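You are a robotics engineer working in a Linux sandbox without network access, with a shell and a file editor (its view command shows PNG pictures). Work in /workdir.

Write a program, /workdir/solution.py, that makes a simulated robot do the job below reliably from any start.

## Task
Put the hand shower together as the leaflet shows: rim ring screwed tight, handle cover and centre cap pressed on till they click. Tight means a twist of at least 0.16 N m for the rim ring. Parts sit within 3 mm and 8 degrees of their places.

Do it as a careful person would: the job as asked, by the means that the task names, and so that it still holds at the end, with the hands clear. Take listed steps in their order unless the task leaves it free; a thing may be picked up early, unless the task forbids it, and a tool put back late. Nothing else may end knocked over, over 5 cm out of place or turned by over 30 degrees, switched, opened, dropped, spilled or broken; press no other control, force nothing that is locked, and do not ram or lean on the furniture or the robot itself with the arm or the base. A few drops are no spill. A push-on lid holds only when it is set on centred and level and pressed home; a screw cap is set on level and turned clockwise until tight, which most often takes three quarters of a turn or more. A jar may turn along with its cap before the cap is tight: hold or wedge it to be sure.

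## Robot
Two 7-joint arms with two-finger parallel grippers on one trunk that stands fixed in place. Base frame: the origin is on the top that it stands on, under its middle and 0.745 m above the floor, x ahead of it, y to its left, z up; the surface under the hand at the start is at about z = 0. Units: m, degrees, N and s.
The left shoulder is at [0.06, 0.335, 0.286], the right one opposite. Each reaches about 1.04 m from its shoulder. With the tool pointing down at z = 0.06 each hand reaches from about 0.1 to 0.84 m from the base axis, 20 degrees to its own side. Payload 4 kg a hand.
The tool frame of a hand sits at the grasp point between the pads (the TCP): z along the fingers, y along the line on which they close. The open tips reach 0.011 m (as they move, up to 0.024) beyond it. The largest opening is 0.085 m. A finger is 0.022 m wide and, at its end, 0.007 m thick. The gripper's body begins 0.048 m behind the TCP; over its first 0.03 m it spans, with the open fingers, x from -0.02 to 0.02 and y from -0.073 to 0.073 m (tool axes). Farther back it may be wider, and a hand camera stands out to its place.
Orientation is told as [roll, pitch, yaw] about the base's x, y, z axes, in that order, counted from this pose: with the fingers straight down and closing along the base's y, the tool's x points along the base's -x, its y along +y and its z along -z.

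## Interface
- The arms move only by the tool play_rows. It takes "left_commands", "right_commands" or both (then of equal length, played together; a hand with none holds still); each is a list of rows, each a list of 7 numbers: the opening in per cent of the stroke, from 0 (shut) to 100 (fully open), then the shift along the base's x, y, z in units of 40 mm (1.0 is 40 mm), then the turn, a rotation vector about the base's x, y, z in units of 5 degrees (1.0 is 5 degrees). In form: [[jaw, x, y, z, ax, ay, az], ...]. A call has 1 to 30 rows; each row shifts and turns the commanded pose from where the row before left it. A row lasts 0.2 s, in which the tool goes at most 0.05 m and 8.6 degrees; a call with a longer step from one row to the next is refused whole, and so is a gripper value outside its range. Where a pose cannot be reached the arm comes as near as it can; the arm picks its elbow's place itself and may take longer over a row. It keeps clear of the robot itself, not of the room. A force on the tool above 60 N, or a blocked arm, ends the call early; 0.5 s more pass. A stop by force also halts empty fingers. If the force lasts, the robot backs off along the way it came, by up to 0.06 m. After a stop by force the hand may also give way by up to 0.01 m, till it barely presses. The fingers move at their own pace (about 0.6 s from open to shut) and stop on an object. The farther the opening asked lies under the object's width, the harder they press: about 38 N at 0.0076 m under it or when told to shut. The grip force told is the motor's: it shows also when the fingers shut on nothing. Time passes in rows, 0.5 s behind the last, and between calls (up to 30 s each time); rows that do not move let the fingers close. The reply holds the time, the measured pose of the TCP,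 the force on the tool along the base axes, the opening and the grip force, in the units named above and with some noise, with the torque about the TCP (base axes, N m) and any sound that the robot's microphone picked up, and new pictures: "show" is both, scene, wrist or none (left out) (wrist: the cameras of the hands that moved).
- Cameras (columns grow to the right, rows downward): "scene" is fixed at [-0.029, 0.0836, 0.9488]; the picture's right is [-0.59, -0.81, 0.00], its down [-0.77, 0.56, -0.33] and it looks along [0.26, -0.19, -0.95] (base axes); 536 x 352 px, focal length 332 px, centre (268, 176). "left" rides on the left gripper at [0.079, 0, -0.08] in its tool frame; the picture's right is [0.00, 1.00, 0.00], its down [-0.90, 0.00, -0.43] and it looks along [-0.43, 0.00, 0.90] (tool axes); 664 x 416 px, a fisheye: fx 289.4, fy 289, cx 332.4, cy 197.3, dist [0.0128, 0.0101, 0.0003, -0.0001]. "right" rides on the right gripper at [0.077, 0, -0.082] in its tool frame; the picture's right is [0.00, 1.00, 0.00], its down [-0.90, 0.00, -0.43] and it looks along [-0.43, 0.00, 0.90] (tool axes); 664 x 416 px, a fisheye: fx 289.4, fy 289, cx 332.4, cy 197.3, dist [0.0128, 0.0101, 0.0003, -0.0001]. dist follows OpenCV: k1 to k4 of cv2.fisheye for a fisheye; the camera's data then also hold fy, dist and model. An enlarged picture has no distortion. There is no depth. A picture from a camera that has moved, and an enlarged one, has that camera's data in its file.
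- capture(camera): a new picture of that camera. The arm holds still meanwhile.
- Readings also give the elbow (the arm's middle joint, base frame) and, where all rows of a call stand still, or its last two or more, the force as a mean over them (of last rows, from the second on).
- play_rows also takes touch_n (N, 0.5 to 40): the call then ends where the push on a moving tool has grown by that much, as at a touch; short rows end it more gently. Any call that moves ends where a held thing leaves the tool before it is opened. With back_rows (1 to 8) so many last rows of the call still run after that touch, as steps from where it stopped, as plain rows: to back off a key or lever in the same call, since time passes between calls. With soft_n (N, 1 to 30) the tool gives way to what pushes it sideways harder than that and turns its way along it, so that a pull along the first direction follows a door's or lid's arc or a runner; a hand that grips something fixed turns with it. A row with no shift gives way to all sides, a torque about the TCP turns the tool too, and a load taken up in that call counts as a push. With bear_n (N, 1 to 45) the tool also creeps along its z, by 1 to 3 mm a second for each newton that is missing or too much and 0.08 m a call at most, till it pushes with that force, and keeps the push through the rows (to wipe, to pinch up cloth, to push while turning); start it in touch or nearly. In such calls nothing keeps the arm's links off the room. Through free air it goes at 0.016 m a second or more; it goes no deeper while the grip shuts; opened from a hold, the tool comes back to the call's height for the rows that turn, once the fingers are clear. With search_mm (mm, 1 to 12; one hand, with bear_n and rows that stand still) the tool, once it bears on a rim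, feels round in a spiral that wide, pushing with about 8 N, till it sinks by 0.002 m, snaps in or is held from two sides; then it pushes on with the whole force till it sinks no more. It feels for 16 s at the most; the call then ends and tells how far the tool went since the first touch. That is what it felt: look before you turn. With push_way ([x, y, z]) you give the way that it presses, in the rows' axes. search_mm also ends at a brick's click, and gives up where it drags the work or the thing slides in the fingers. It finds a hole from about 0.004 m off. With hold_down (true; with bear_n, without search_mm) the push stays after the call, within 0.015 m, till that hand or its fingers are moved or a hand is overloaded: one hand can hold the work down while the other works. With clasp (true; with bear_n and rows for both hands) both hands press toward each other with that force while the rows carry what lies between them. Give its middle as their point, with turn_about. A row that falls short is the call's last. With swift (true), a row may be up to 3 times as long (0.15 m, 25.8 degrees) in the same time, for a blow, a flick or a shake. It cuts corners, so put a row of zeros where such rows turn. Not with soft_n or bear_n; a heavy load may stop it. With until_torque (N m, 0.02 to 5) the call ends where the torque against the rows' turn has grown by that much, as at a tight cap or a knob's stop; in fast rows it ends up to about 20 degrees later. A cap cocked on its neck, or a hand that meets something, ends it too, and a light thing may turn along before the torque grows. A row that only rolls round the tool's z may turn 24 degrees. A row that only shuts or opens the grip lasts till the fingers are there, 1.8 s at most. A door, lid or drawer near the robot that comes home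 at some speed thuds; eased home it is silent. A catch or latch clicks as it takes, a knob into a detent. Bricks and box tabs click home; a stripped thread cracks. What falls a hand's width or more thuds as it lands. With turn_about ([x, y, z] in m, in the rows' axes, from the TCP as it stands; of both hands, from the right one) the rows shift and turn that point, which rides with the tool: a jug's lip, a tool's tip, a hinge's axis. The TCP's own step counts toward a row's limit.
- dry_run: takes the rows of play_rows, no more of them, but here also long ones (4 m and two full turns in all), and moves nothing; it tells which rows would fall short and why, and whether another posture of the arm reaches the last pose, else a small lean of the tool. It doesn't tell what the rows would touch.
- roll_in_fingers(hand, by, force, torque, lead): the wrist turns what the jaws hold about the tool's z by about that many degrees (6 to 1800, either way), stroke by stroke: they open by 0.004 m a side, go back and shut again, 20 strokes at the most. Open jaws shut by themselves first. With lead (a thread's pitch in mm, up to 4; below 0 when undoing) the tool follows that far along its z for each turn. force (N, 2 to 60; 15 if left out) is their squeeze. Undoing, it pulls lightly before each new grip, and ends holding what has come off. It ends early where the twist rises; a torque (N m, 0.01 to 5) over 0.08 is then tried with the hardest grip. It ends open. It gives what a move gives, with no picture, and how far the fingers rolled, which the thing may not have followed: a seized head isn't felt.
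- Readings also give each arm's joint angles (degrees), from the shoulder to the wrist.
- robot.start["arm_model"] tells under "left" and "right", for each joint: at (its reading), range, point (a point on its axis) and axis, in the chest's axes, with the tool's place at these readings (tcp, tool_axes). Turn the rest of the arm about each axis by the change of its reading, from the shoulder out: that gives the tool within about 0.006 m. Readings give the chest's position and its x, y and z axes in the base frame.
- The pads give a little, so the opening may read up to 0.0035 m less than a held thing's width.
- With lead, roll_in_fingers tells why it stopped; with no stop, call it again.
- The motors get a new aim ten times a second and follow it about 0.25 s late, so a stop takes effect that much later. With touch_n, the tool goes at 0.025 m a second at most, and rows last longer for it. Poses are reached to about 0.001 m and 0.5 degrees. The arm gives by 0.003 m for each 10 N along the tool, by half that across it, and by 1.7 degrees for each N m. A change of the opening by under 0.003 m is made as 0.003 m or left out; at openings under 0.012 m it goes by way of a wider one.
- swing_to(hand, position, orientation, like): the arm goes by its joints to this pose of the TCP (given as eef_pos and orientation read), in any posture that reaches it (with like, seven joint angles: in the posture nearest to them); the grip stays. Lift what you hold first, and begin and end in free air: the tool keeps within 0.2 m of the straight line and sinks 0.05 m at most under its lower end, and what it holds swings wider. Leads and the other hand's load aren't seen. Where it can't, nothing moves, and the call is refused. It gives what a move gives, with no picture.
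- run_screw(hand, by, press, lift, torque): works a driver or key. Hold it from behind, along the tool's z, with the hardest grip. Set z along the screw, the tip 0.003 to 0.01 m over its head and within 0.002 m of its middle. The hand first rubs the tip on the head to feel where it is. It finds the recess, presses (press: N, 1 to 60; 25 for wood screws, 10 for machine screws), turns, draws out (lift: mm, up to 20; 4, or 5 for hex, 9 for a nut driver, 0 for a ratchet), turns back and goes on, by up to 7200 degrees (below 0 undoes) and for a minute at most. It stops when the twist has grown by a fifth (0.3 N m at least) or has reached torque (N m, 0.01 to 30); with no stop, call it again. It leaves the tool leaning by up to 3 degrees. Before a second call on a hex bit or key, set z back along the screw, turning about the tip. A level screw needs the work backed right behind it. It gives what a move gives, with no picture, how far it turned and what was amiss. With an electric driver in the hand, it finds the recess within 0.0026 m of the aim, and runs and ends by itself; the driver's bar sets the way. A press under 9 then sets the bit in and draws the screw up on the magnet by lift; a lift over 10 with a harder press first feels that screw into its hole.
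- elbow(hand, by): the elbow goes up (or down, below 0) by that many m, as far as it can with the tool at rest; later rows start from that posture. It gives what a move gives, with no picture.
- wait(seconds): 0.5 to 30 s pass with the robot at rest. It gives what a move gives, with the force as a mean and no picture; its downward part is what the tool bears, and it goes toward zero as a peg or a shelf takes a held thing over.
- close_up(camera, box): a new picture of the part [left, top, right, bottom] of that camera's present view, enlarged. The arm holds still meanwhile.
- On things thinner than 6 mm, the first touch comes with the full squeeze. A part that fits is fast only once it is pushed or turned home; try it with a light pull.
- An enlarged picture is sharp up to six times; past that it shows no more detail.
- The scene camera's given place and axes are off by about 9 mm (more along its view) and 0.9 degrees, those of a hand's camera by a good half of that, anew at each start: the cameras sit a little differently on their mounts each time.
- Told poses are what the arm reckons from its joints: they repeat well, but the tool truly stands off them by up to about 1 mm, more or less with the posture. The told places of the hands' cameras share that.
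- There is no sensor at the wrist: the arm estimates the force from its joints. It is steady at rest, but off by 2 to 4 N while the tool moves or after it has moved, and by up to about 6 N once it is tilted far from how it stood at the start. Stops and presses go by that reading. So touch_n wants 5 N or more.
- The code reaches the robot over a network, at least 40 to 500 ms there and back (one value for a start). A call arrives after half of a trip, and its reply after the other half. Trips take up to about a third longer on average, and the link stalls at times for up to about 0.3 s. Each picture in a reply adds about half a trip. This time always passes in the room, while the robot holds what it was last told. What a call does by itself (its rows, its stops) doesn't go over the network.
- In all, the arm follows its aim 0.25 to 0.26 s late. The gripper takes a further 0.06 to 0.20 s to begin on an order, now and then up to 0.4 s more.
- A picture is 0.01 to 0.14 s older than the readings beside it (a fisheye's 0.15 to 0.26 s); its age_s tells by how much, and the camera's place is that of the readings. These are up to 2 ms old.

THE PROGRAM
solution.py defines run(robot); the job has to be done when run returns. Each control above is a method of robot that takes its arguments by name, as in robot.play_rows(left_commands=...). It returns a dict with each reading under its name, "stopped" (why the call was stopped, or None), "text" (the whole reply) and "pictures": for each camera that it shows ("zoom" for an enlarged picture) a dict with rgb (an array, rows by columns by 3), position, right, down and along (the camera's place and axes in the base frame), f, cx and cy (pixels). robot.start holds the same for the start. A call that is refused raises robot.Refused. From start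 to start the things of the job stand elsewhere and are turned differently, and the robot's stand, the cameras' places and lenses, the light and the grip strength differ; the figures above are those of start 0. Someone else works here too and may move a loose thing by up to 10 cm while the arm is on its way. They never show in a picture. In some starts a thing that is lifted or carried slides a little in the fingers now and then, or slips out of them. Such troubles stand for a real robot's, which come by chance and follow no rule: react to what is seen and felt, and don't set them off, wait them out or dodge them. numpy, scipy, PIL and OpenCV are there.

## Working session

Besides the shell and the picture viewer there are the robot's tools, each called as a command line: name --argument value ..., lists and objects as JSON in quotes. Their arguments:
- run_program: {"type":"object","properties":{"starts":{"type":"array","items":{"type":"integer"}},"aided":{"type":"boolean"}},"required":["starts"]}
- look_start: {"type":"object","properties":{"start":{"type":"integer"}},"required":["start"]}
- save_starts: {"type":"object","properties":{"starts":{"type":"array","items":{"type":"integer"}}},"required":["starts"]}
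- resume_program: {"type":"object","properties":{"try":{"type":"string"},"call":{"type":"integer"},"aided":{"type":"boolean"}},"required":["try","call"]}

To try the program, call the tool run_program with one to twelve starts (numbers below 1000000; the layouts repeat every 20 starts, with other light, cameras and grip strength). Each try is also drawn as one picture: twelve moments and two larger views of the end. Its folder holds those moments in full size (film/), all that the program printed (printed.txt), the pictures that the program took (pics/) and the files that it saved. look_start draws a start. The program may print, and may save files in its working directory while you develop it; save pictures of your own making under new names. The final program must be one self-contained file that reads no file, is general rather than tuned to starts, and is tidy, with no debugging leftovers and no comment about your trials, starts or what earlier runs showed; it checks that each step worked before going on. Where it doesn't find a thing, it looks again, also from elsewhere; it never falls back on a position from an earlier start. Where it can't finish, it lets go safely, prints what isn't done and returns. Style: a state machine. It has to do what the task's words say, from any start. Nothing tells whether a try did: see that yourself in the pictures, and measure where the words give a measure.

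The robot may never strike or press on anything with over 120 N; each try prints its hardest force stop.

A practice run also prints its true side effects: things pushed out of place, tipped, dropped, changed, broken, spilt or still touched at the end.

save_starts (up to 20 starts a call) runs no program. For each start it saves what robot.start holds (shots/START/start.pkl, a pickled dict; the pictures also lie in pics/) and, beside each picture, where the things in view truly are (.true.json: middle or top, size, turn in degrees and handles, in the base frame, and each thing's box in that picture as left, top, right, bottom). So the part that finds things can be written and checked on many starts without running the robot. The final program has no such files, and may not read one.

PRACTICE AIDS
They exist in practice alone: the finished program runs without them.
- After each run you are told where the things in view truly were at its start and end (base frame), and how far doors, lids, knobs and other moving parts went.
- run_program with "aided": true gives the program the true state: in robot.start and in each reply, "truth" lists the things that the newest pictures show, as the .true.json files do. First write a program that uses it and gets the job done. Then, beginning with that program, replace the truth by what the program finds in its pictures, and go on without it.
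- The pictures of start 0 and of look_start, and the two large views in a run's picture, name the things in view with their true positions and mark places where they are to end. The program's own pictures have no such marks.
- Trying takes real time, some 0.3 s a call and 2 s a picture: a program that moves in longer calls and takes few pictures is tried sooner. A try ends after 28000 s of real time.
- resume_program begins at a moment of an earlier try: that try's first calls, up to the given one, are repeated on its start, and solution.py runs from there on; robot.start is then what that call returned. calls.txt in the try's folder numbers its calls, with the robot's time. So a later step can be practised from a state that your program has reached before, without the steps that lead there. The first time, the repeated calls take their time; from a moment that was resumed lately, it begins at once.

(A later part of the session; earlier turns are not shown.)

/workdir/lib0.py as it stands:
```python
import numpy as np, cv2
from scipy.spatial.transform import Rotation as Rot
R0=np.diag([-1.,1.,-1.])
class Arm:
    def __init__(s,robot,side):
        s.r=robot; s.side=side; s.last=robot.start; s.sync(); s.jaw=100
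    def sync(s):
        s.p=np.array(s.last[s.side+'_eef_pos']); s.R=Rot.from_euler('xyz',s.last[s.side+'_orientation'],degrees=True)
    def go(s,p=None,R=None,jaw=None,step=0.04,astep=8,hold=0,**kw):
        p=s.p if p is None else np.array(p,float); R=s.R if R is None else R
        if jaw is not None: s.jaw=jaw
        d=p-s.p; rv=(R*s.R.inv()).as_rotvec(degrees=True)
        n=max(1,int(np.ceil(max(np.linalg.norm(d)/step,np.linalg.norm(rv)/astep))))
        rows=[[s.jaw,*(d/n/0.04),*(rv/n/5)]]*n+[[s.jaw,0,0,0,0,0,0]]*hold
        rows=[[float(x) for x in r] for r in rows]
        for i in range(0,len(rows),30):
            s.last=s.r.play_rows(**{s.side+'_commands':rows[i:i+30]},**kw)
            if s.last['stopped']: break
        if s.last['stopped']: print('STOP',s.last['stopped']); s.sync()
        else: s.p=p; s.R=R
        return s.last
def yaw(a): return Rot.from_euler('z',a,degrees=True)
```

View /workdir/v/a.png

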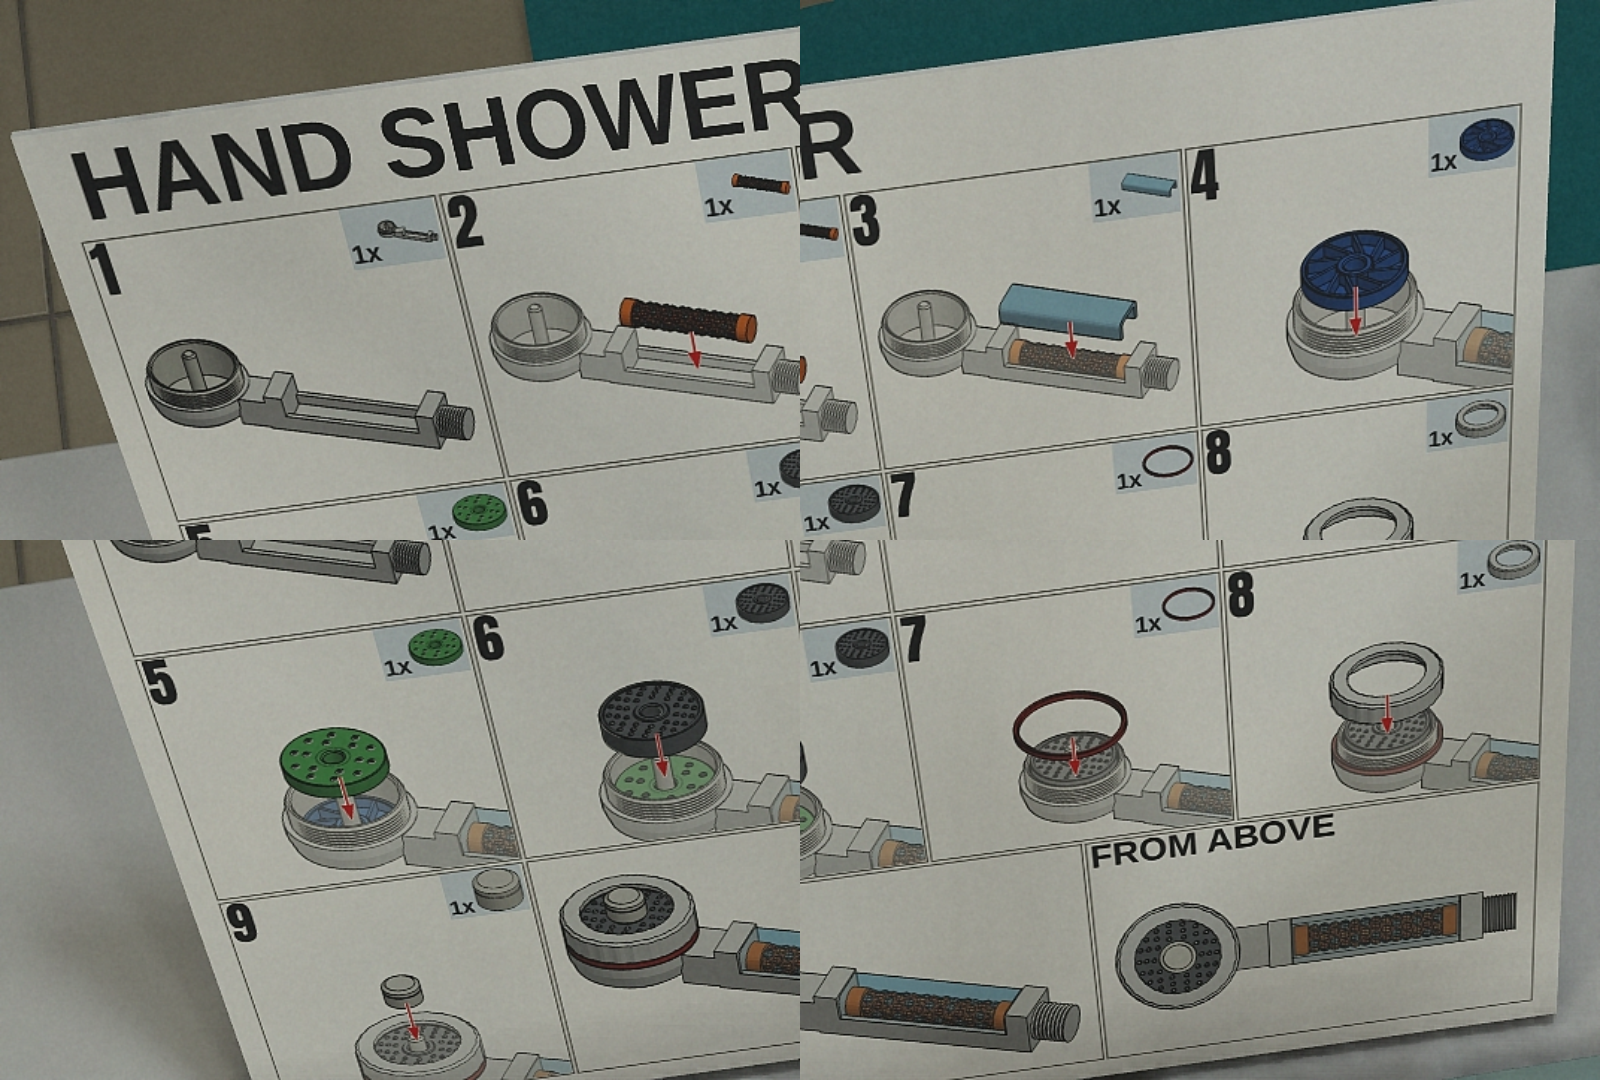

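View /workdir/v/b.png

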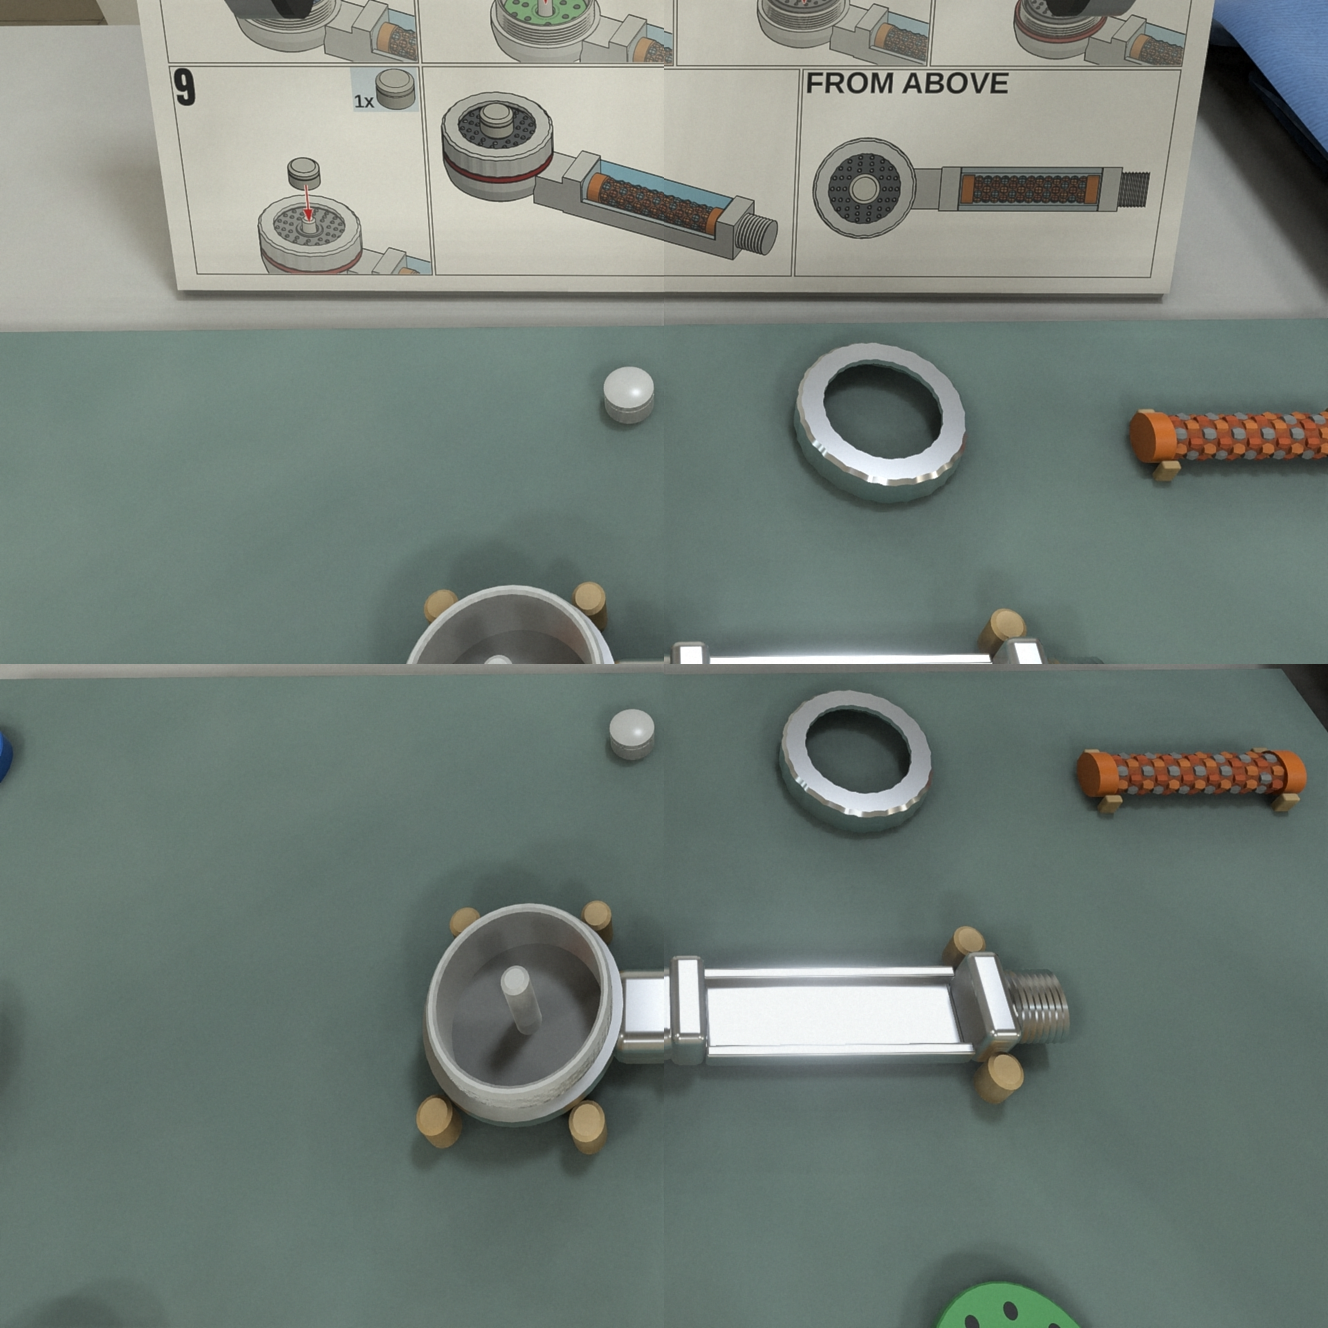

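View /workdir/runs/003_start16/pics/016_left.png

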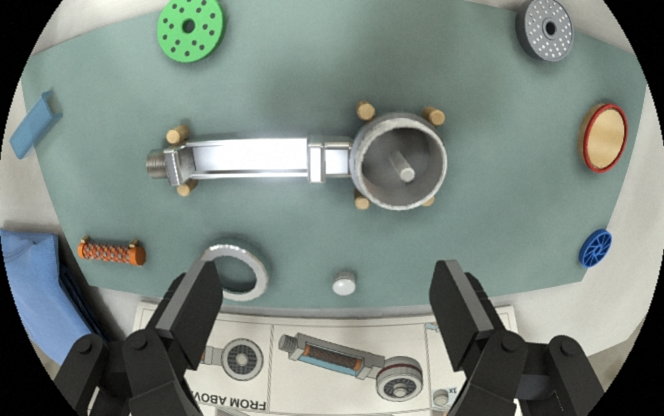

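View /workdir/runs/003_start16/film.png

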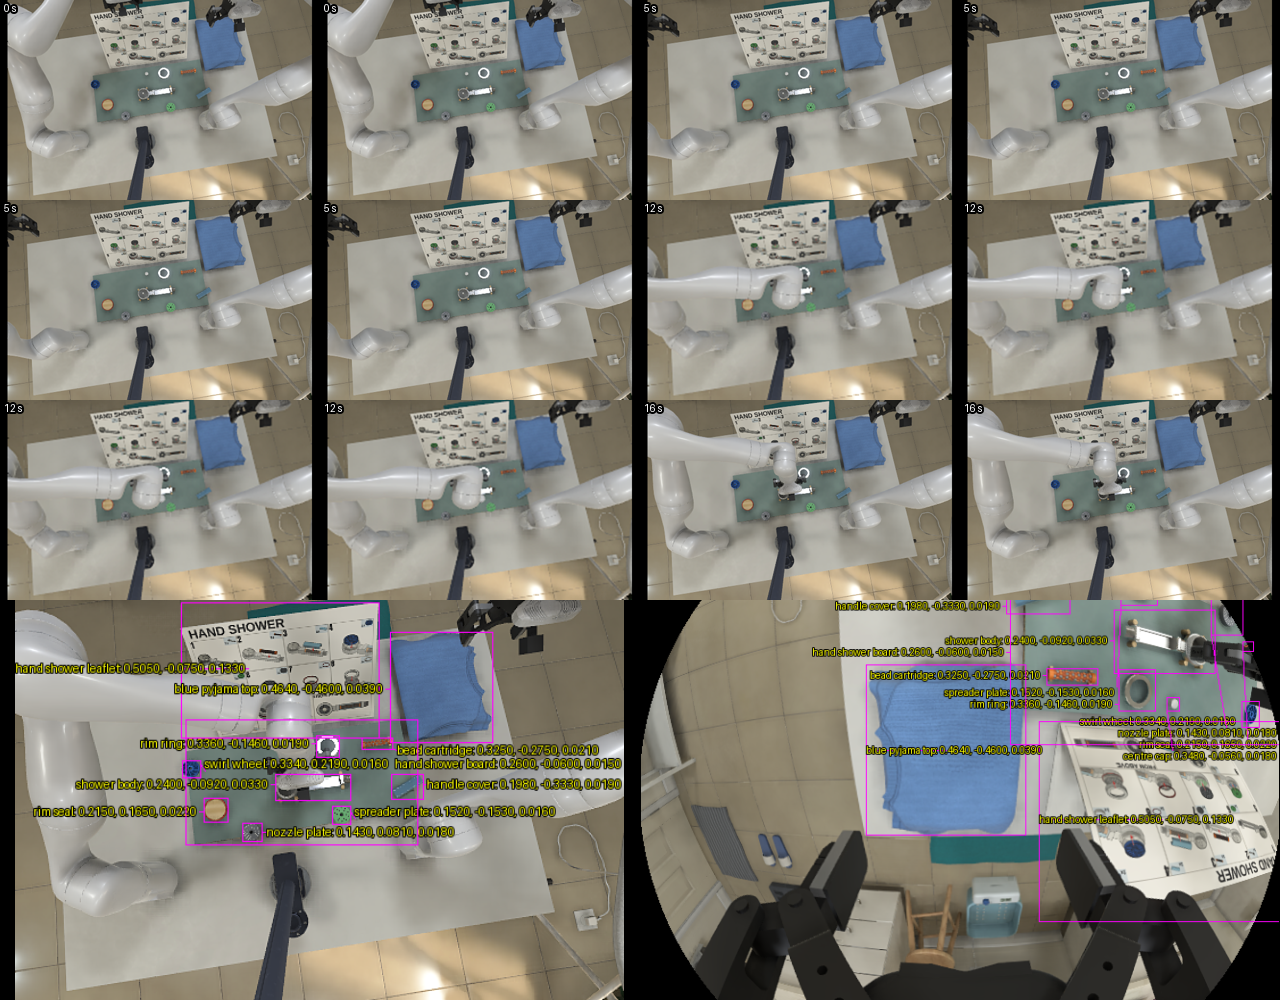

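```bash
cd /workdir; cat >> lib0.py <<'E'
def project(pic,P):
    P=np.atleast_2d(np.asarray(P,float))-np.asarray(pic['position'])
    x=P@np.asarray(pic['right']); y=P@np.asarray(pic['down']); z=P@np.asarray(pic['along'])
    if pic.get('model')=='fisheye':
        r=np.hypot(x,y)+1e-12; t=np.arctan2(r,z); k=pic['dist']
        td=t*(1+k[0]*t**2+k[1]*t**4+k[2]*t**6+k[3]*t**8)
        return np.c_[pic['cx']+pic['f']*td*x/r, pic['cy']+pic['fy']*td*y/r]
    return np.c_[pic['cx']+pic['f']*x/z, pic['cy']+pic['f']*y/z]
def zoom_at(robot,side,pic,P,rad):
    c=project(pic,P)[0]; d=np.linalg.norm(np.asarray(P)-pic['position']); h=max(pic['f']*rad/d,8)
    box=[int(max(0,c[0]-h)),int(max(0,c[1]-h)),int(min(664,c[0]+h)),int(min(416,c[1]+h))]
    return robot.close_up(camera=side,box=box)
def truth(r): return {t['name']:t for t in r['truth']}
E
cat lib0.py > solution.py; cat >> solution.py <<'E'
def run(robot):
    L=Arm(robot,'left'); R=Arm(robot,'right'); T=truth(robot.start)
    def shot(A,name,P,ya,pitch,dist,rad):
        Rr=yaw(ya)*Rot.from_euler('y',-pitch,degrees=True)
        M=Rr.as_matrix()@R0
        cam=np.array(P)-dist*(M@np.array([-0.43,0,0.9]))
        tcp=cam-M@np.array([0.079,0,-0.08])
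        r=A.go(tcp,Rr,show='wrist'); 
        print(name,ya,pitch,np.round(tcp,3),r[A.side+'_eef_pos'],r[A.side+'_orientation'])
        z=zoom_at(robot,A.side,r['pictures'][A.side],P,rad)
        return r
    L.go([0.3,0.1,0.36]); 
    for n in ('rim seal','swirl wheel','nozzle plate'):
        P=T[n]['centre']
        shot(L,n,P,-45,-20,0.22,0.04)
        shot(L,n,P,-70,30,0.2,0.04)
        L.go(L.p+[0,0,0.08])
    L.go([0.3,0.2,0.3],yaw(0))
    b=np.array(T['shower body']['centre']); u=np.array([.7071,-.7071,0])
    R.go([0.3,-0.3,0.3])
    for n,rad in (('spreader plate',.035),('rim ring',.04),('centre cap',.02),('bead cartridge',.05),('handle cover',.05)):
        P=T[n]['centre']
        shot(R,n,P,45,-20,0.22,rad)
        shot(R,n,P,45,25,0.2,rad)
        R.go(R.p+[0,0,0.05])
    for P,rad in ((b-u*.067,.045),(b+u*.03,.07)):
        shot(R,'body',P,45,-25,0.22,rad)
        shot(R,'body',P,45,10,0.2,rad)
        shot(R,'body',P,45,45,0.2,rad)
E
```

```text
(no output)
```

run_program --starts '[1]' --aided true

```text
start 1: the program ran to its end; ended at 72 s after 55 calls; force stops 0; side effects: none; picture: runs/004_start1/film.png
truly, at the start (base frame, m): bead cartridge middle [0.524, -0.223, 0.02], turned -129.0 degrees; swirl wheel middle [0.21, 0.067, 0.016], turned 165.0 degrees; spreader plate middle [0.289, -0.238, 0.016], turned 139.0 degrees; nozzle plate middle [0.323, 0.013, 0.018], turned -60.0 degrees; rim seal middle [0.177, -0.014, 0.022], turned -45.0 degrees; handle cover middle [0.552, -0.299, 0.019], turned -141.0 degrees; rim ring middle [0.374, -0.303, 0.019], turned 79.0 degrees; centre cap middle [0.491, -0.166, 0.018], turned 2.0 degrees; hand shower leaflet middle [0.53, 0.044, 0.133], turned -47.0 degrees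; shower body middle [0.376, -0.178, 0.033], turned -45.0 degrees; hand shower board middle [0.368, -0.142, 0.015], turned -45.0 degrees
truly, at the end (base frame, m): bead cartridge middle [0.524, -0.223, 0.02], turned -129.0 degrees; swirl wheel middle [0.21, 0.067, 0.016], turned 165.0 degrees; spreader plate middle [0.289, -0.238, 0.016], turned 139.0 degrees; nozzle plate middle [0.323, 0.013, 0.018], turned -60.0 degrees; rim seal middle [0.177, -0.014, 0.022], turned -45.0 degrees; handle cover middle [0.552, -0.299, 0.019], turned -141.0 degrees; rim ring middle [0.374, -0.303, 0.019], turned 79.0 degrees; centre cap middle [0.491, -0.166, 0.018], turned 2.0 degrees; shower body middle [0.376, -0.178, 0.033], turned -45.0 degrees; hand shower board middle [0.368, -0.142, 0.015], turned -45.0 degrees; hand shower leaflet middle [0.53, 0.044, 0.133], turned -47.0 degrees; blue pyjama top middle [0.794, -0.28, 0.039], its own corners (two of the hem, then the upper outer ends) [[0.778, -0.468, 0.002], [0.981, -0.263, 0.002], [0.859, -0.246, 0.047], [0.758, -0.34, 0.047]], the middle of its top edge [0.866, -0.35, 0.047], 43% lying open; folded pyjama top middle [0.795, -0.289, 0.031], turned -44.0 degrees
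rim seal -45 -20 [ 0.195 -0.032  0.138] [0.1947, -0.0323, 0.139] [-0.1, 20.1, -44.8]
rim seal -70 30 [0.158 0.039 0.105] [0.1649, 0.0248, 0.1118] [-1.8, -20.4, -64.7]
swirl wheel -45 -20 [0.228 0.049 0.132] [0.235, 0.0349, 0.1387] [3.0, 29.1, -39.2]
swirl wheel -70 30 [0.191 0.12  0.099] [0.2032, 0.096, 0.1099] [-2.6, -14.0, -61.5]
nozzle plate -45 -20 [ 0.341 -0.005  0.134] [0.354, -0.0291, 0.1453] [5.9, 35.6, -34.5]
nozzle plate -70 30 [0.304 0.066 0.101] [0.3165, 0.0417, 0.1127] [-2.4, -13.9, -61.5]
spreader plate 45 -20 [ 0.307 -0.22   0.132] [0.3076, -0.2193, 0.1317] [0.2, 20.2, 45.1]
spreader plate 45 25 [ 0.255 -0.272  0.104] [0.2756, -0.2518, 0.1153] [0.0, -7.2, 44.9]
rim ring 45 -20 [ 0.392 -0.285  0.135] [0.4126, -0.2639, 0.1463] [0.0, 37.8, 45.2]
rim ring 45 25 [ 0.34  -0.337  0.107] [0.36, -0.3166, 0.1174] [0.1, -7.1, 45.1]
centre cap 45 -20 [ 0.509 -0.148  0.134] [0.5292, -0.1273, 0.1452] [-0.4, 38.1, 44.8]
centre cap 45 25 [ 0.457 -0.2    0.106] [0.4761, -0.1803, 0.1169] [-0.1, -7.2, 45.0]
bead cartridge 45 -20 [ 0.542 -0.205  0.136] [0.5623, -0.1844, 0.147] [-0.2, 38.0, 44.9]
bead cartridge 45 25 [ 0.49  -0.257  0.108] [0.5088, -0.2372, 0.1185] [-0.2, -7.1, 45.1]
handle cover 45 -20 [ 0.57  -0.281  0.135] [0.5894, -0.2606, 0.1457] [-0.1, 38.0, 44.9]
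handle cover 45 25 [ 0.518 -0.333  0.107] [0.5366, -0.3127, 0.1172] [-0.1, -7.3, 45.0]
body 45 -25 [ 0.354 -0.105  0.147] [0.3728, -0.0852, 0.1569] [-0.8, 42.9, 44.6]
body 45 10 [ 0.311 -0.148  0.13 ] [0.3305, -0.1275, 0.1402] [0.2, 7.7, 45.0]
body 45 45 [ 0.275 -0.184  0.099] [0.3025, -0.1557, 0.1166] [-0.1, -18.7, 45.0]
body 45 -25 [ 0.422 -0.174  0.147] [0.4503, -0.1456, 0.1642] [-0.2, 51.2, 44.8]
body 45 10 [ 0.38  -0.216  0.13 ] [0.4074, -0.1878, 0.1484] [-0.2, 16.2, 44.9]
body 45 45 [ 0.344 -0.253  0.099] [0.3719, -0.2243, 0.1164] [0.1, -18.8, 45.1]
```

```bash
cd /workdir; cat > mont.py <<'E'
import sys,cv2,numpy as np
def mont(files,out,cols=3,size=520,flip=True):
    ims=[]
    for f in files:
        i=cv2.imread(f) if isinstance(f,str) else f
        if flip: i=i[::-1,::-1]
        s=size/max(i.shape[:2]); i=cv2.resize(i,None,fx=s,fy=s,interpolation=cv2.INTER_AREA if s<1 else cv2.INTER_CUBIC)
        i=np.ascontiguousarray(i)
        if isinstance(f,str): cv2.putText(i,f.split('/')[-1][:-4],(4,14),0,0.45,(0,255,255),1)
        ims.append(i)
    h=max(i.shape[0] for i in ims); w=max(i.shape[1] for i in ims)
    ims=[cv2.copyMakeBorder(i,0,h-i.shape[0],0,w-i.shape[1],0) for i in ims]
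    while len(ims)%cols: ims.append(np.zeros_like(ims[0]))
    cv2.imwrite(out,np.vstack([np.hstack(ims[r:r+cols]) for r in range(0,len(ims),cols)]))
if __name__=='__main__':
    mont(sys.argv[4:],'/workdir/v/'+sys.argv[1]+'.png',int(sys.argv[2]),int(sys.argv[3]))
E
F=(runs/004_start1/pics/*zoom.png); python3 mont.py a 4 400 ${F[@]:0:16}; python3 mont.py b 3 520 ${F[@]:16:6}; cat runs/004_start1/calls.txt | head -12
```

```text
1 1.9 s play_rows
2 4.7 s play_rows
3 4.9 s close_up
4 7.8 s play_rows
5 8.0 s close_up
6 9.8 s play_rows
7 11.8 s play_rows
8 12.0 s close_up
9 14.3 s play_rows
10 14.6 s close_up
11 16.4 s play_rows
12 19.2 s play_rows
```

View /workdir/v/a.png

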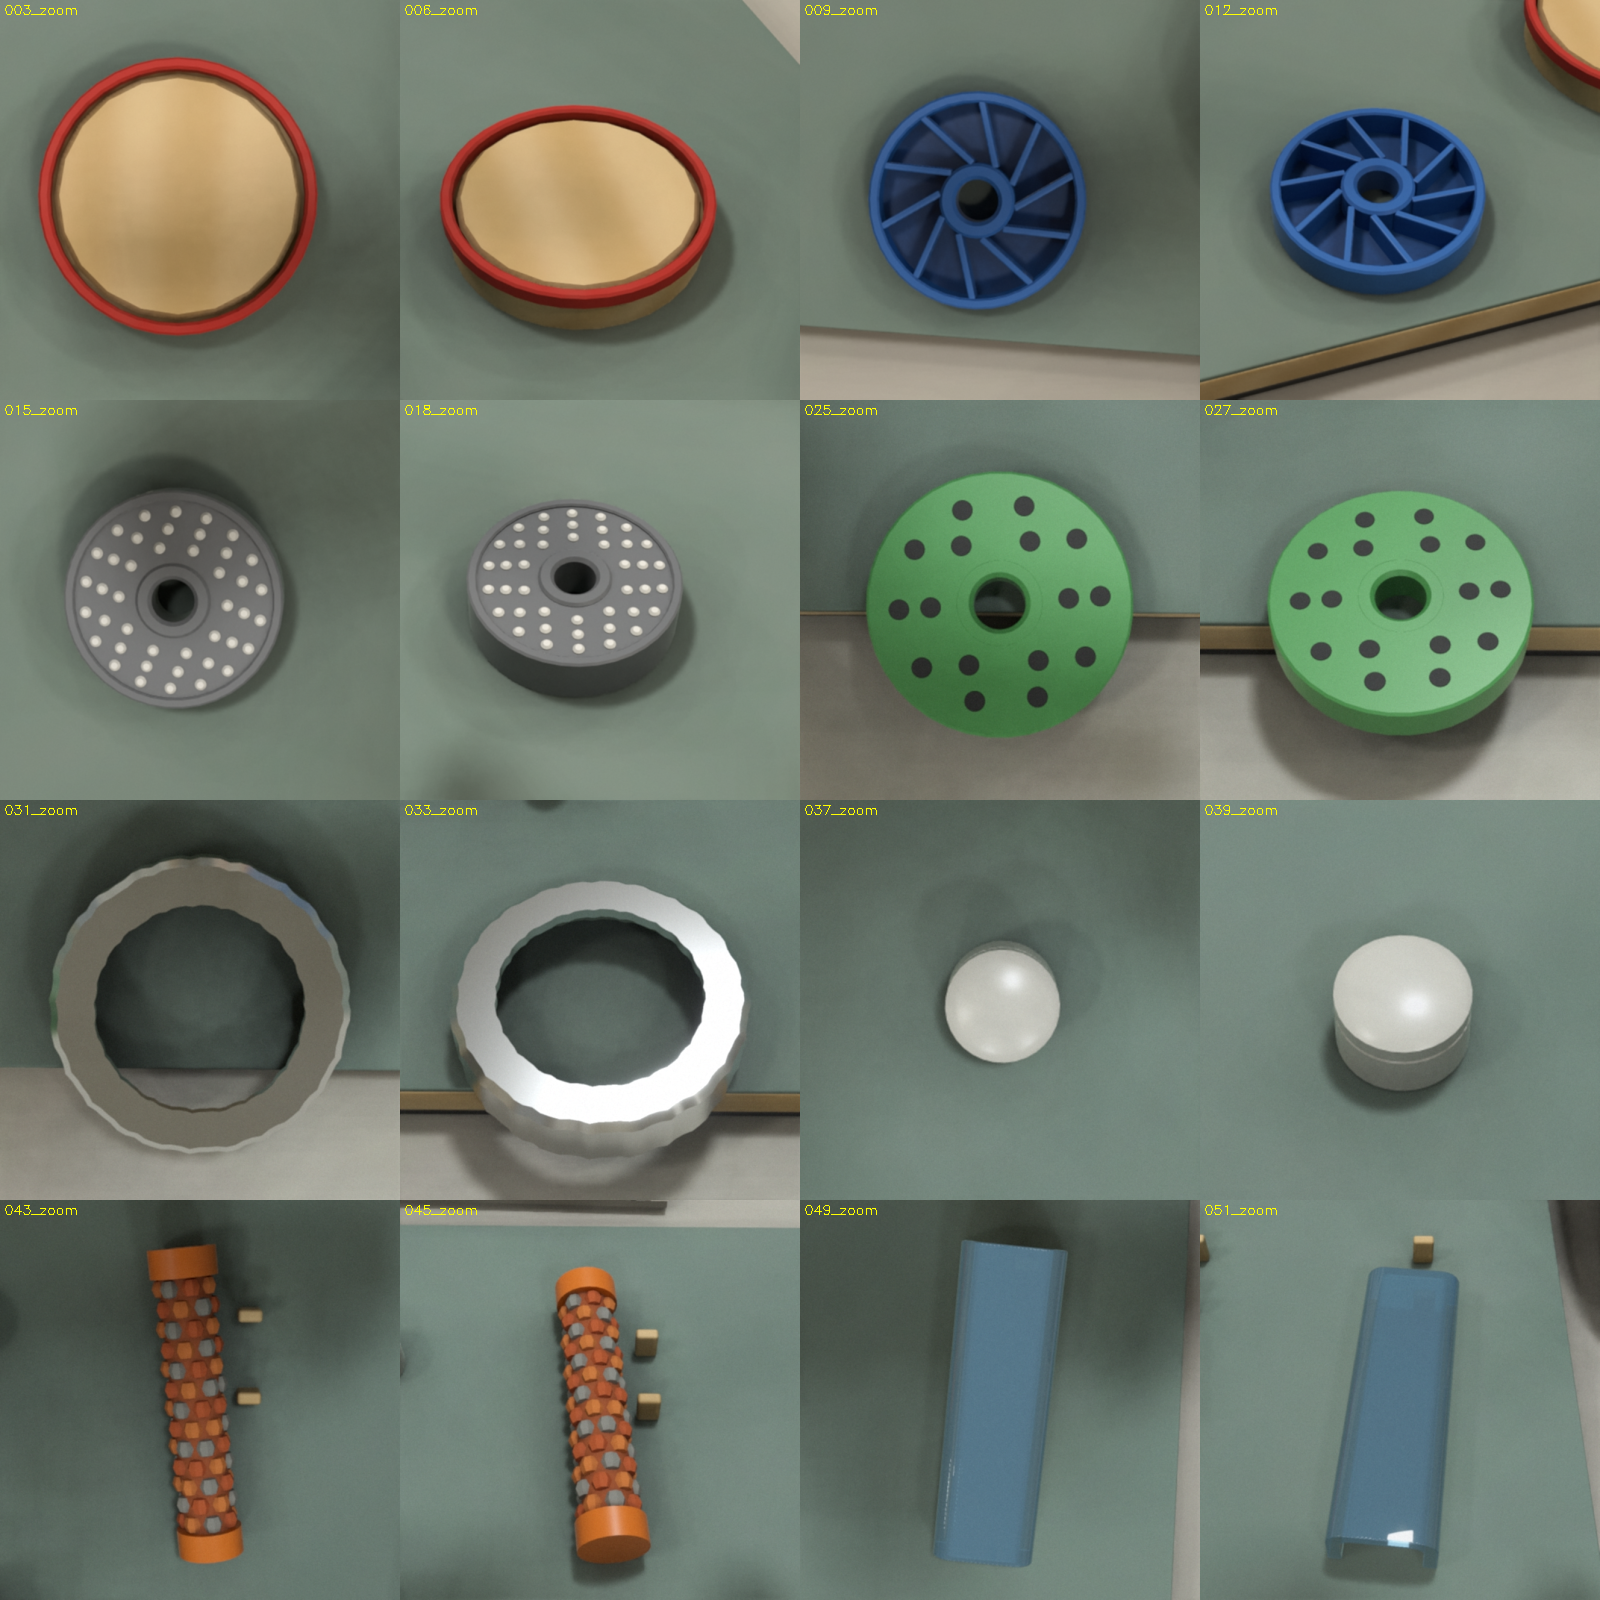

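View /workdir/v/b.png

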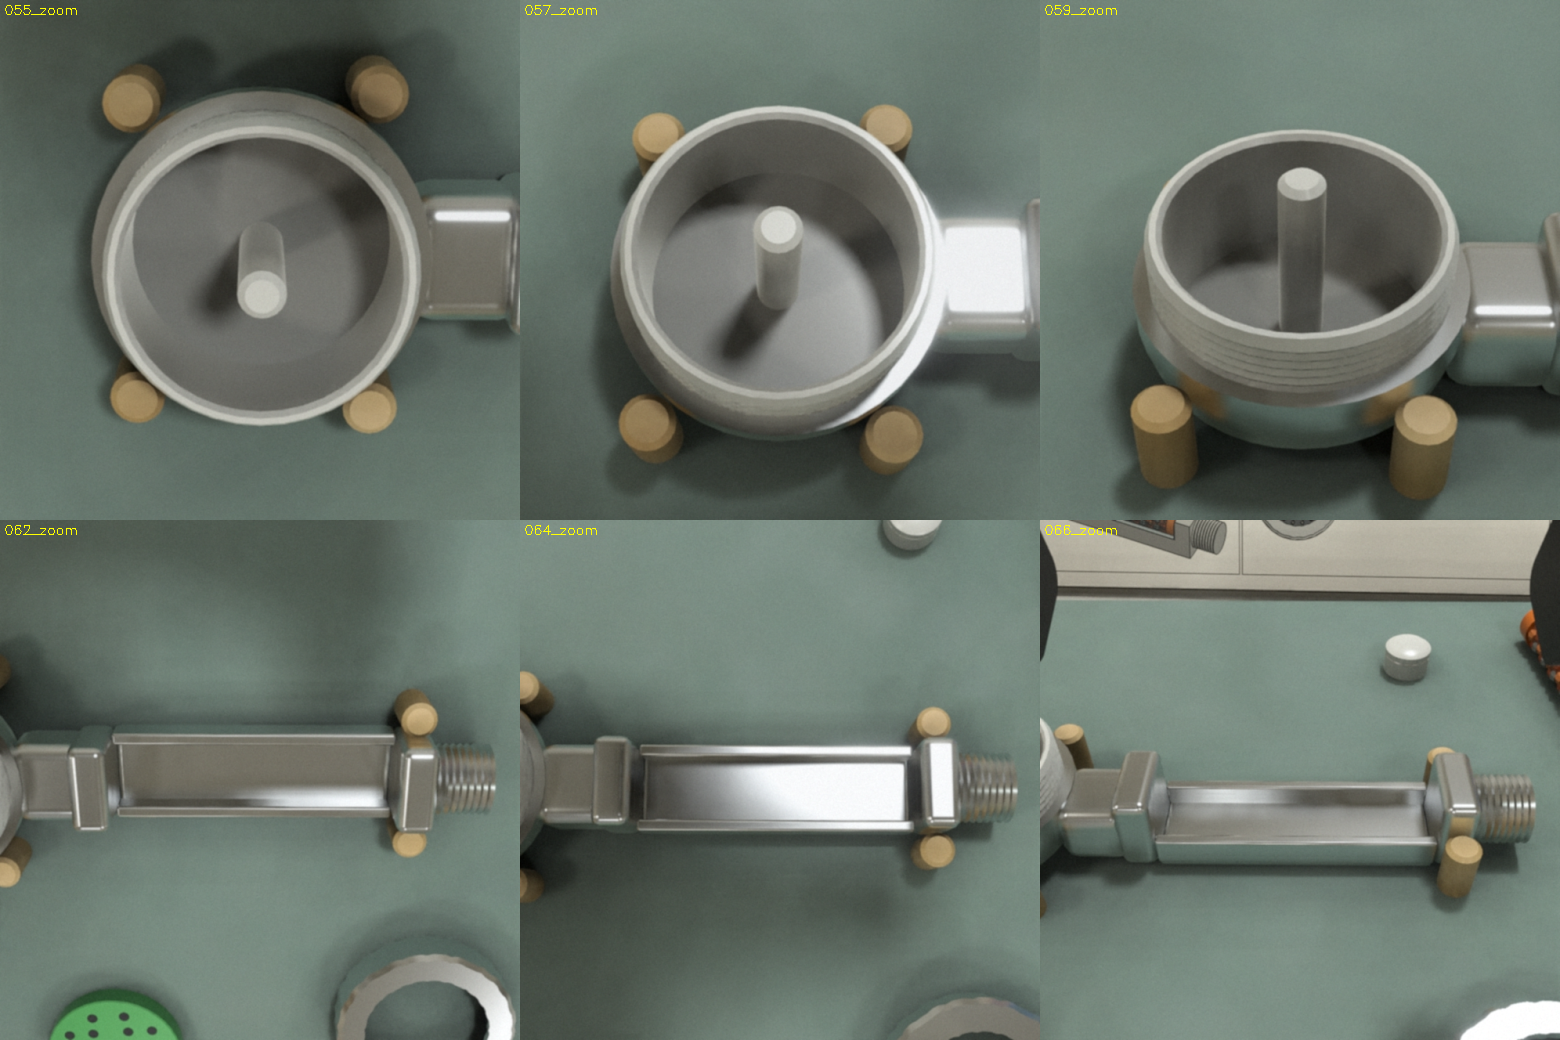

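```bash
cd /workdir; cat > dev.py <<'E'
import json,cv2,numpy as np
from scipy.optimize import least_squares
from scipy.spatial.transform import Rotation as Rot
from scipy.ndimage import map_coordinates, gaussian_filter
from lib0 import project
from mont import mont
def load(f):
    f=f[:-4] if f.endswith('.png') else f
    p=json.load(open(f+'.json')); p['rgb']=cv2.imread(f+'.png')[...,::-1].copy()
    for k in ('position','right','down','along'): p[k]=np.array(p[k])
    return p
def circ(c,r,z,a0=0,a1=360,n=90):
    a=np.radians(np.linspace(a0,a1,n)); return np.c_[c[0]+r*np.cos(a),c[1]+r*np.sin(a),np.full(n,z)]
def moved(p,x):
    q=dict(p); M=np.array([p['right'],p['down'],p['along']]).T
    q['position']=p['position']+M@x[:3]; M=M@Rot.from_rotvec(x[3:6]).as_matrix()
    q['right'],q['down'],q['along']=M.T; return q
def ray(p,uv):
    uv=np.atleast_2d(uv); d=(uv[:,:1]-p['cx'])/p['f']*p['right']+(uv[:,1:]-p['cy'])/p['f']*p['down']+p['along']; return d
def draw(p,curves,col=(0,0,255)):
    im=p['rgb'][...,::-1].copy()
    for c in curves:
        for q in project(p,c): cv2.circle(im,(int(q[0]*16),int(q[1]*16)),12,col,-1,cv2.LINE_AA,4)
    return im
E
cat > m1.py <<'E'
from dev import *
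D='runs/004_start1/pics/'
P={k:load(D+f'{k:03d}_zoom') for k in (55,57,59,62,64,66)}
for k,p in P.items(): print(k,p['rgb'].shape,p['f'],p['cx'],p['cy'],p['position'])
off={55:(0,0),57:(520,0),59:(1040,0),62:(0,520),64:(520,520),66:(1040,520)}
def px(k,x,y):
    s=664/520; return np.array([663-(x-off[k][0])*s,663-(y-off[k][1])*s])
# hand-picked points
obs={'post':{55:(262,296),57:(778,227),59:(1302,179)},
 'pegA':{55:(131,102),57:(658,132)},'pegB':{55:(380,94),57:(886,125)},
 'pegC':{55:(137,399),57:(647,424),59:(1161,405)},'pegD':{55:(370,410),57:(892,434),59:(1426,414)},
 'pegE':{62:(420,719),64:(934,720)},'pegF':{62:(409,844),64:(937,851),66:(1463,848)},
 'wallNL':{62:(118,812),64:(640,826),66:(1160,839)},'wallNR':{62:(392,812),64:(912,826),66:(1435,840)},
 'wallFL':{62:(114,739),64:(641,750),66:(1168,786)},'wallFR':{62:(393,739),64:(910,752),66:(1427,787)},
 'blkL':{62:(91,790),64:(612,777),66:(1135,780)},'blkR':{62:(419,792),64:(940,779),66:(1457,782)},
 'flFL':{64:(647,763),66:(1171,805)},'flFR':{64:(905,764),66:(1424,805)},
 'neck':{55:(470,262),57:(985,272),59:(1510,280)},
 'base':{55:(261,245),57:(777,289)}}
names=list(obs)
def tri(n,x):
    A=np.zeros((3,3));b=np.zeros(3)
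    for k,xy in obs[n].items():
        p=moved(P[k],x); d=ray(p,px(k,*xy))[0]; d/=np.linalg.norm(d); M=np.eye(3)-np.outer(d,d); A+=M; b+=M@p['position']
    return np.linalg.solve(A,b)
def res(x):
    r=[]
    for n in names:
        X=tri(n,x)
        for k,xy in obs[n].items(): r+=list(project(moved(P[k],x),X)[0]-px(k,*xy))
    r+=[(tri('post',x)[2]-.054)*1e4,(tri('pegC',x)[2]-.029)*1e4,(tri('pegF',x)[2]-.029)*1e4]
    return np.r_[r,x[:3]/.005,x[3:]/.01]
s=least_squares(res,np.zeros(6),x_scale=1e-3,loss='soft_l1'); x=s.x; print(x,np.std(s.fun))
c=tri('post',x); u=np.array([.7071,-.7071,0]); v=np.array([.7071,.7071,0]); print(c)
for n in names: X=tri(n,x); print(n,np.round([(X-c)@u*1e3,(X-c)@v*1e3,X[2]*1e3],1))
np.save('x1.npy',x)
out=[]
for k in (55,57,59):
    p=moved(P[k],x); X=c
    out.append(draw(p,[circ(c,.0255,.047),circ(c,.023,.047),circ(c,.0295,.033),circ(c,.023,.021),circ(c,.0038,.053,n=20)]))
mont(out,'v/a.png',3,600)
E
python3 m1.py
```

```text
55 (664, 664, 3) 1746.5 325.2 255.0 [ 0.3717 -0.0854  0.2682]
57 (664, 664, 3) 1464.3 342.0 344.3 [ 0.2848 -0.1735  0.2305]
59 (664, 664, 3) 1349.9 336.3 313.4 [ 0.2329 -0.2255  0.1681]
62 (664, 664, 3) 1144.2 335.6 221.5 [ 0.4614 -0.1346  0.2746]
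64 (664, 664, 3) 962.6 333.4 333.2 [ 0.372  -0.2232  0.2474]
66 (664, 664, 3) 820.7 335.0 320.8 [ 0.3024 -0.2943  0.1679]
[-0.00106096  0.00429345  0.00390018  0.00984799 -0.01816692 -0.00439734] 1.3711476908090514
[ 0.33286091 -0.13308996  0.0539596 ]
post [ 0.  0. 54.]
pegA [-22.1  26.9  29.1]
pegB [20.6 28.5 29.1]
pegC [-22.3 -27.5  29.2]
pegD [ 20.3 -29.4  29.6]
pegE [143.2  18.8  28.9]
pegF [142.9 -19.5  28.8]
wallNL [ 57.1 -11.9  22.9]
wallNR [137.6 -11.7  22.7]
wallFL [56.7 10.6 21.9]
wallFR [137.6  10.6  21.7]
blkL [50.9  0.2 35.2]
blkR [ 1.431e+02 -1.000e-01  3.530e+01]
flFL [57.3  8.  15.6]
flFR [137.3   7.8  16.3]
neck [37.6 -0.8 30.9]
base [ 0.5 -0.8 19.4]
```

View /workdir/v/a.png

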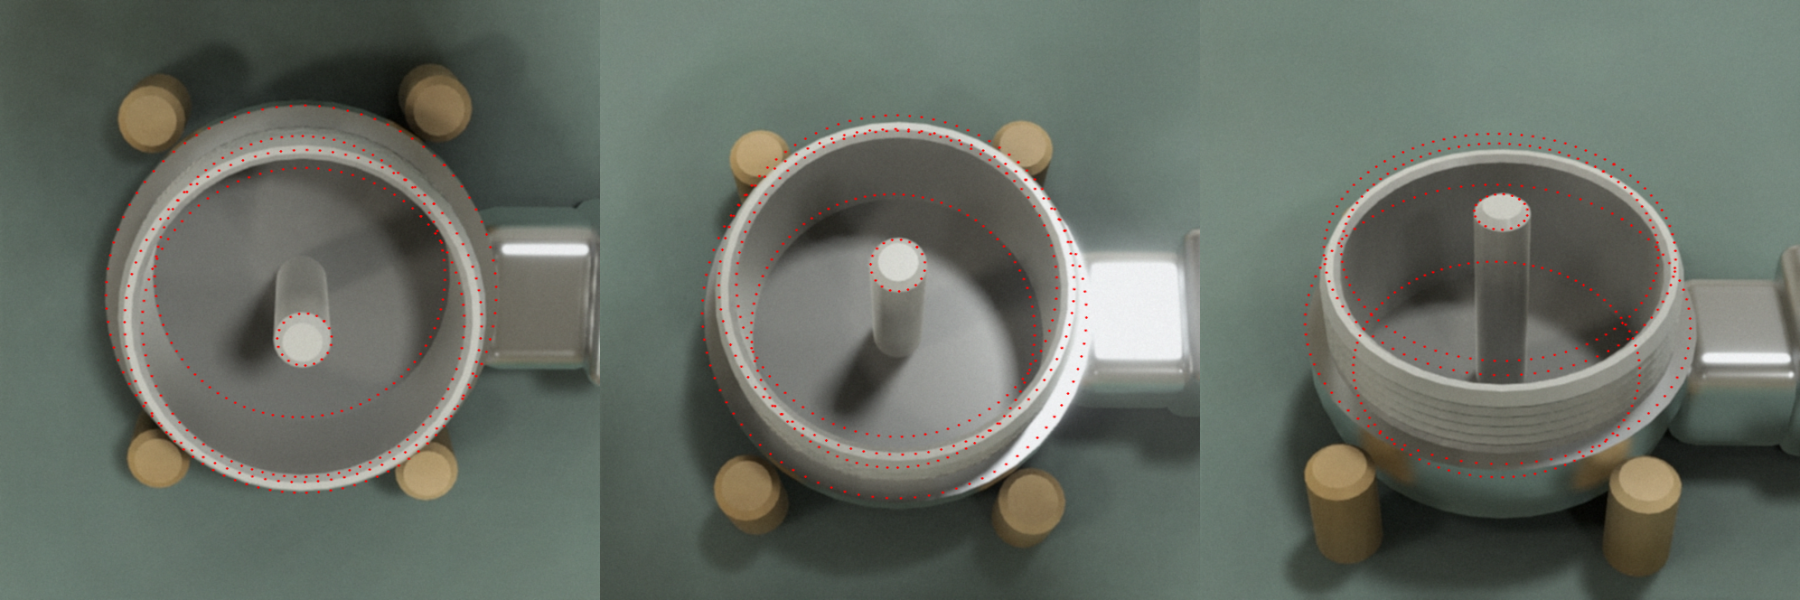

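```bash
cd /workdir; cat lib0.py > solution.py; cat >> solution.py <<'E'
def short(r):
    return ' | '.join(l for l in r['text'].split('\n') if not l.startswith(('left_','chest','right_elbow','right_joint','right_orient')))
def run(robot):
    L=Arm(robot,'left'); R=Arm(robot,'right'); T=truth(robot.start)
    L.go([0.3,0.3,0.36]); 
    r=R.go([0.307,-0.22,0.132],yaw(45)*Rot.from_euler('y',20,degrees=True)); print(short(r))
    r=R.go([0.255,-0.272,0.104],yaw(45)*Rot.from_euler('y',-25,degrees=True)); print(r['text']); R.sync()
    r=R.go([0.45,-0.35,0.08],yaw(45)); print(short(r))
    for d in ([0,0,0],[0,0,0],[.0005,0,0],[.0005,0,0],[.0005,0,0],[-.0005,0,0],[-.0005,0,0],[0,.001,0],[0,-.001,0],[0,0,-.02],[0,0,.02]):
        r=R.go(R.p+d,hold=1); print(d,np.round(R.p,4),r['right_eef_pos'],r['right_orientation'],r['right_contact_force'],r['clock'])
    for jaw in (100,75,55,25,0):
        R.sync(); r=R.go([0.45,-0.35,0.045],jaw=jaw,hold=3); print(r['right_eef_pos'],r['right_finger_gap'])
        r=R.go([0.45,-0.35,0.015],step=0.002,touch_n=6); print(jaw,short(r)); R.sync()
        r=robot.wait(seconds=1); print(short(r))
    R.go([0.45,-0.35,0.1],jaw=100)
    r=robot.dry_run(right_commands=[[100,-7,0,0,0,0,0],[100,0,0,0,0,0,18],[100,0,0,0,0,0,18],[100,0,0,0,0,0,18]]); print(r)
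    r=robot.dry_run(right_commands=[[100,0,1,0,0,0,0],[100,0,0,0,0,0,-18],[100,0,0,0,0,0,-18]]); print(r)
    r=robot.dry_run(left_commands=[[100,-5,-7.5,-7,0,0,0]]); print(r)
E
```

```text
(no output)
```

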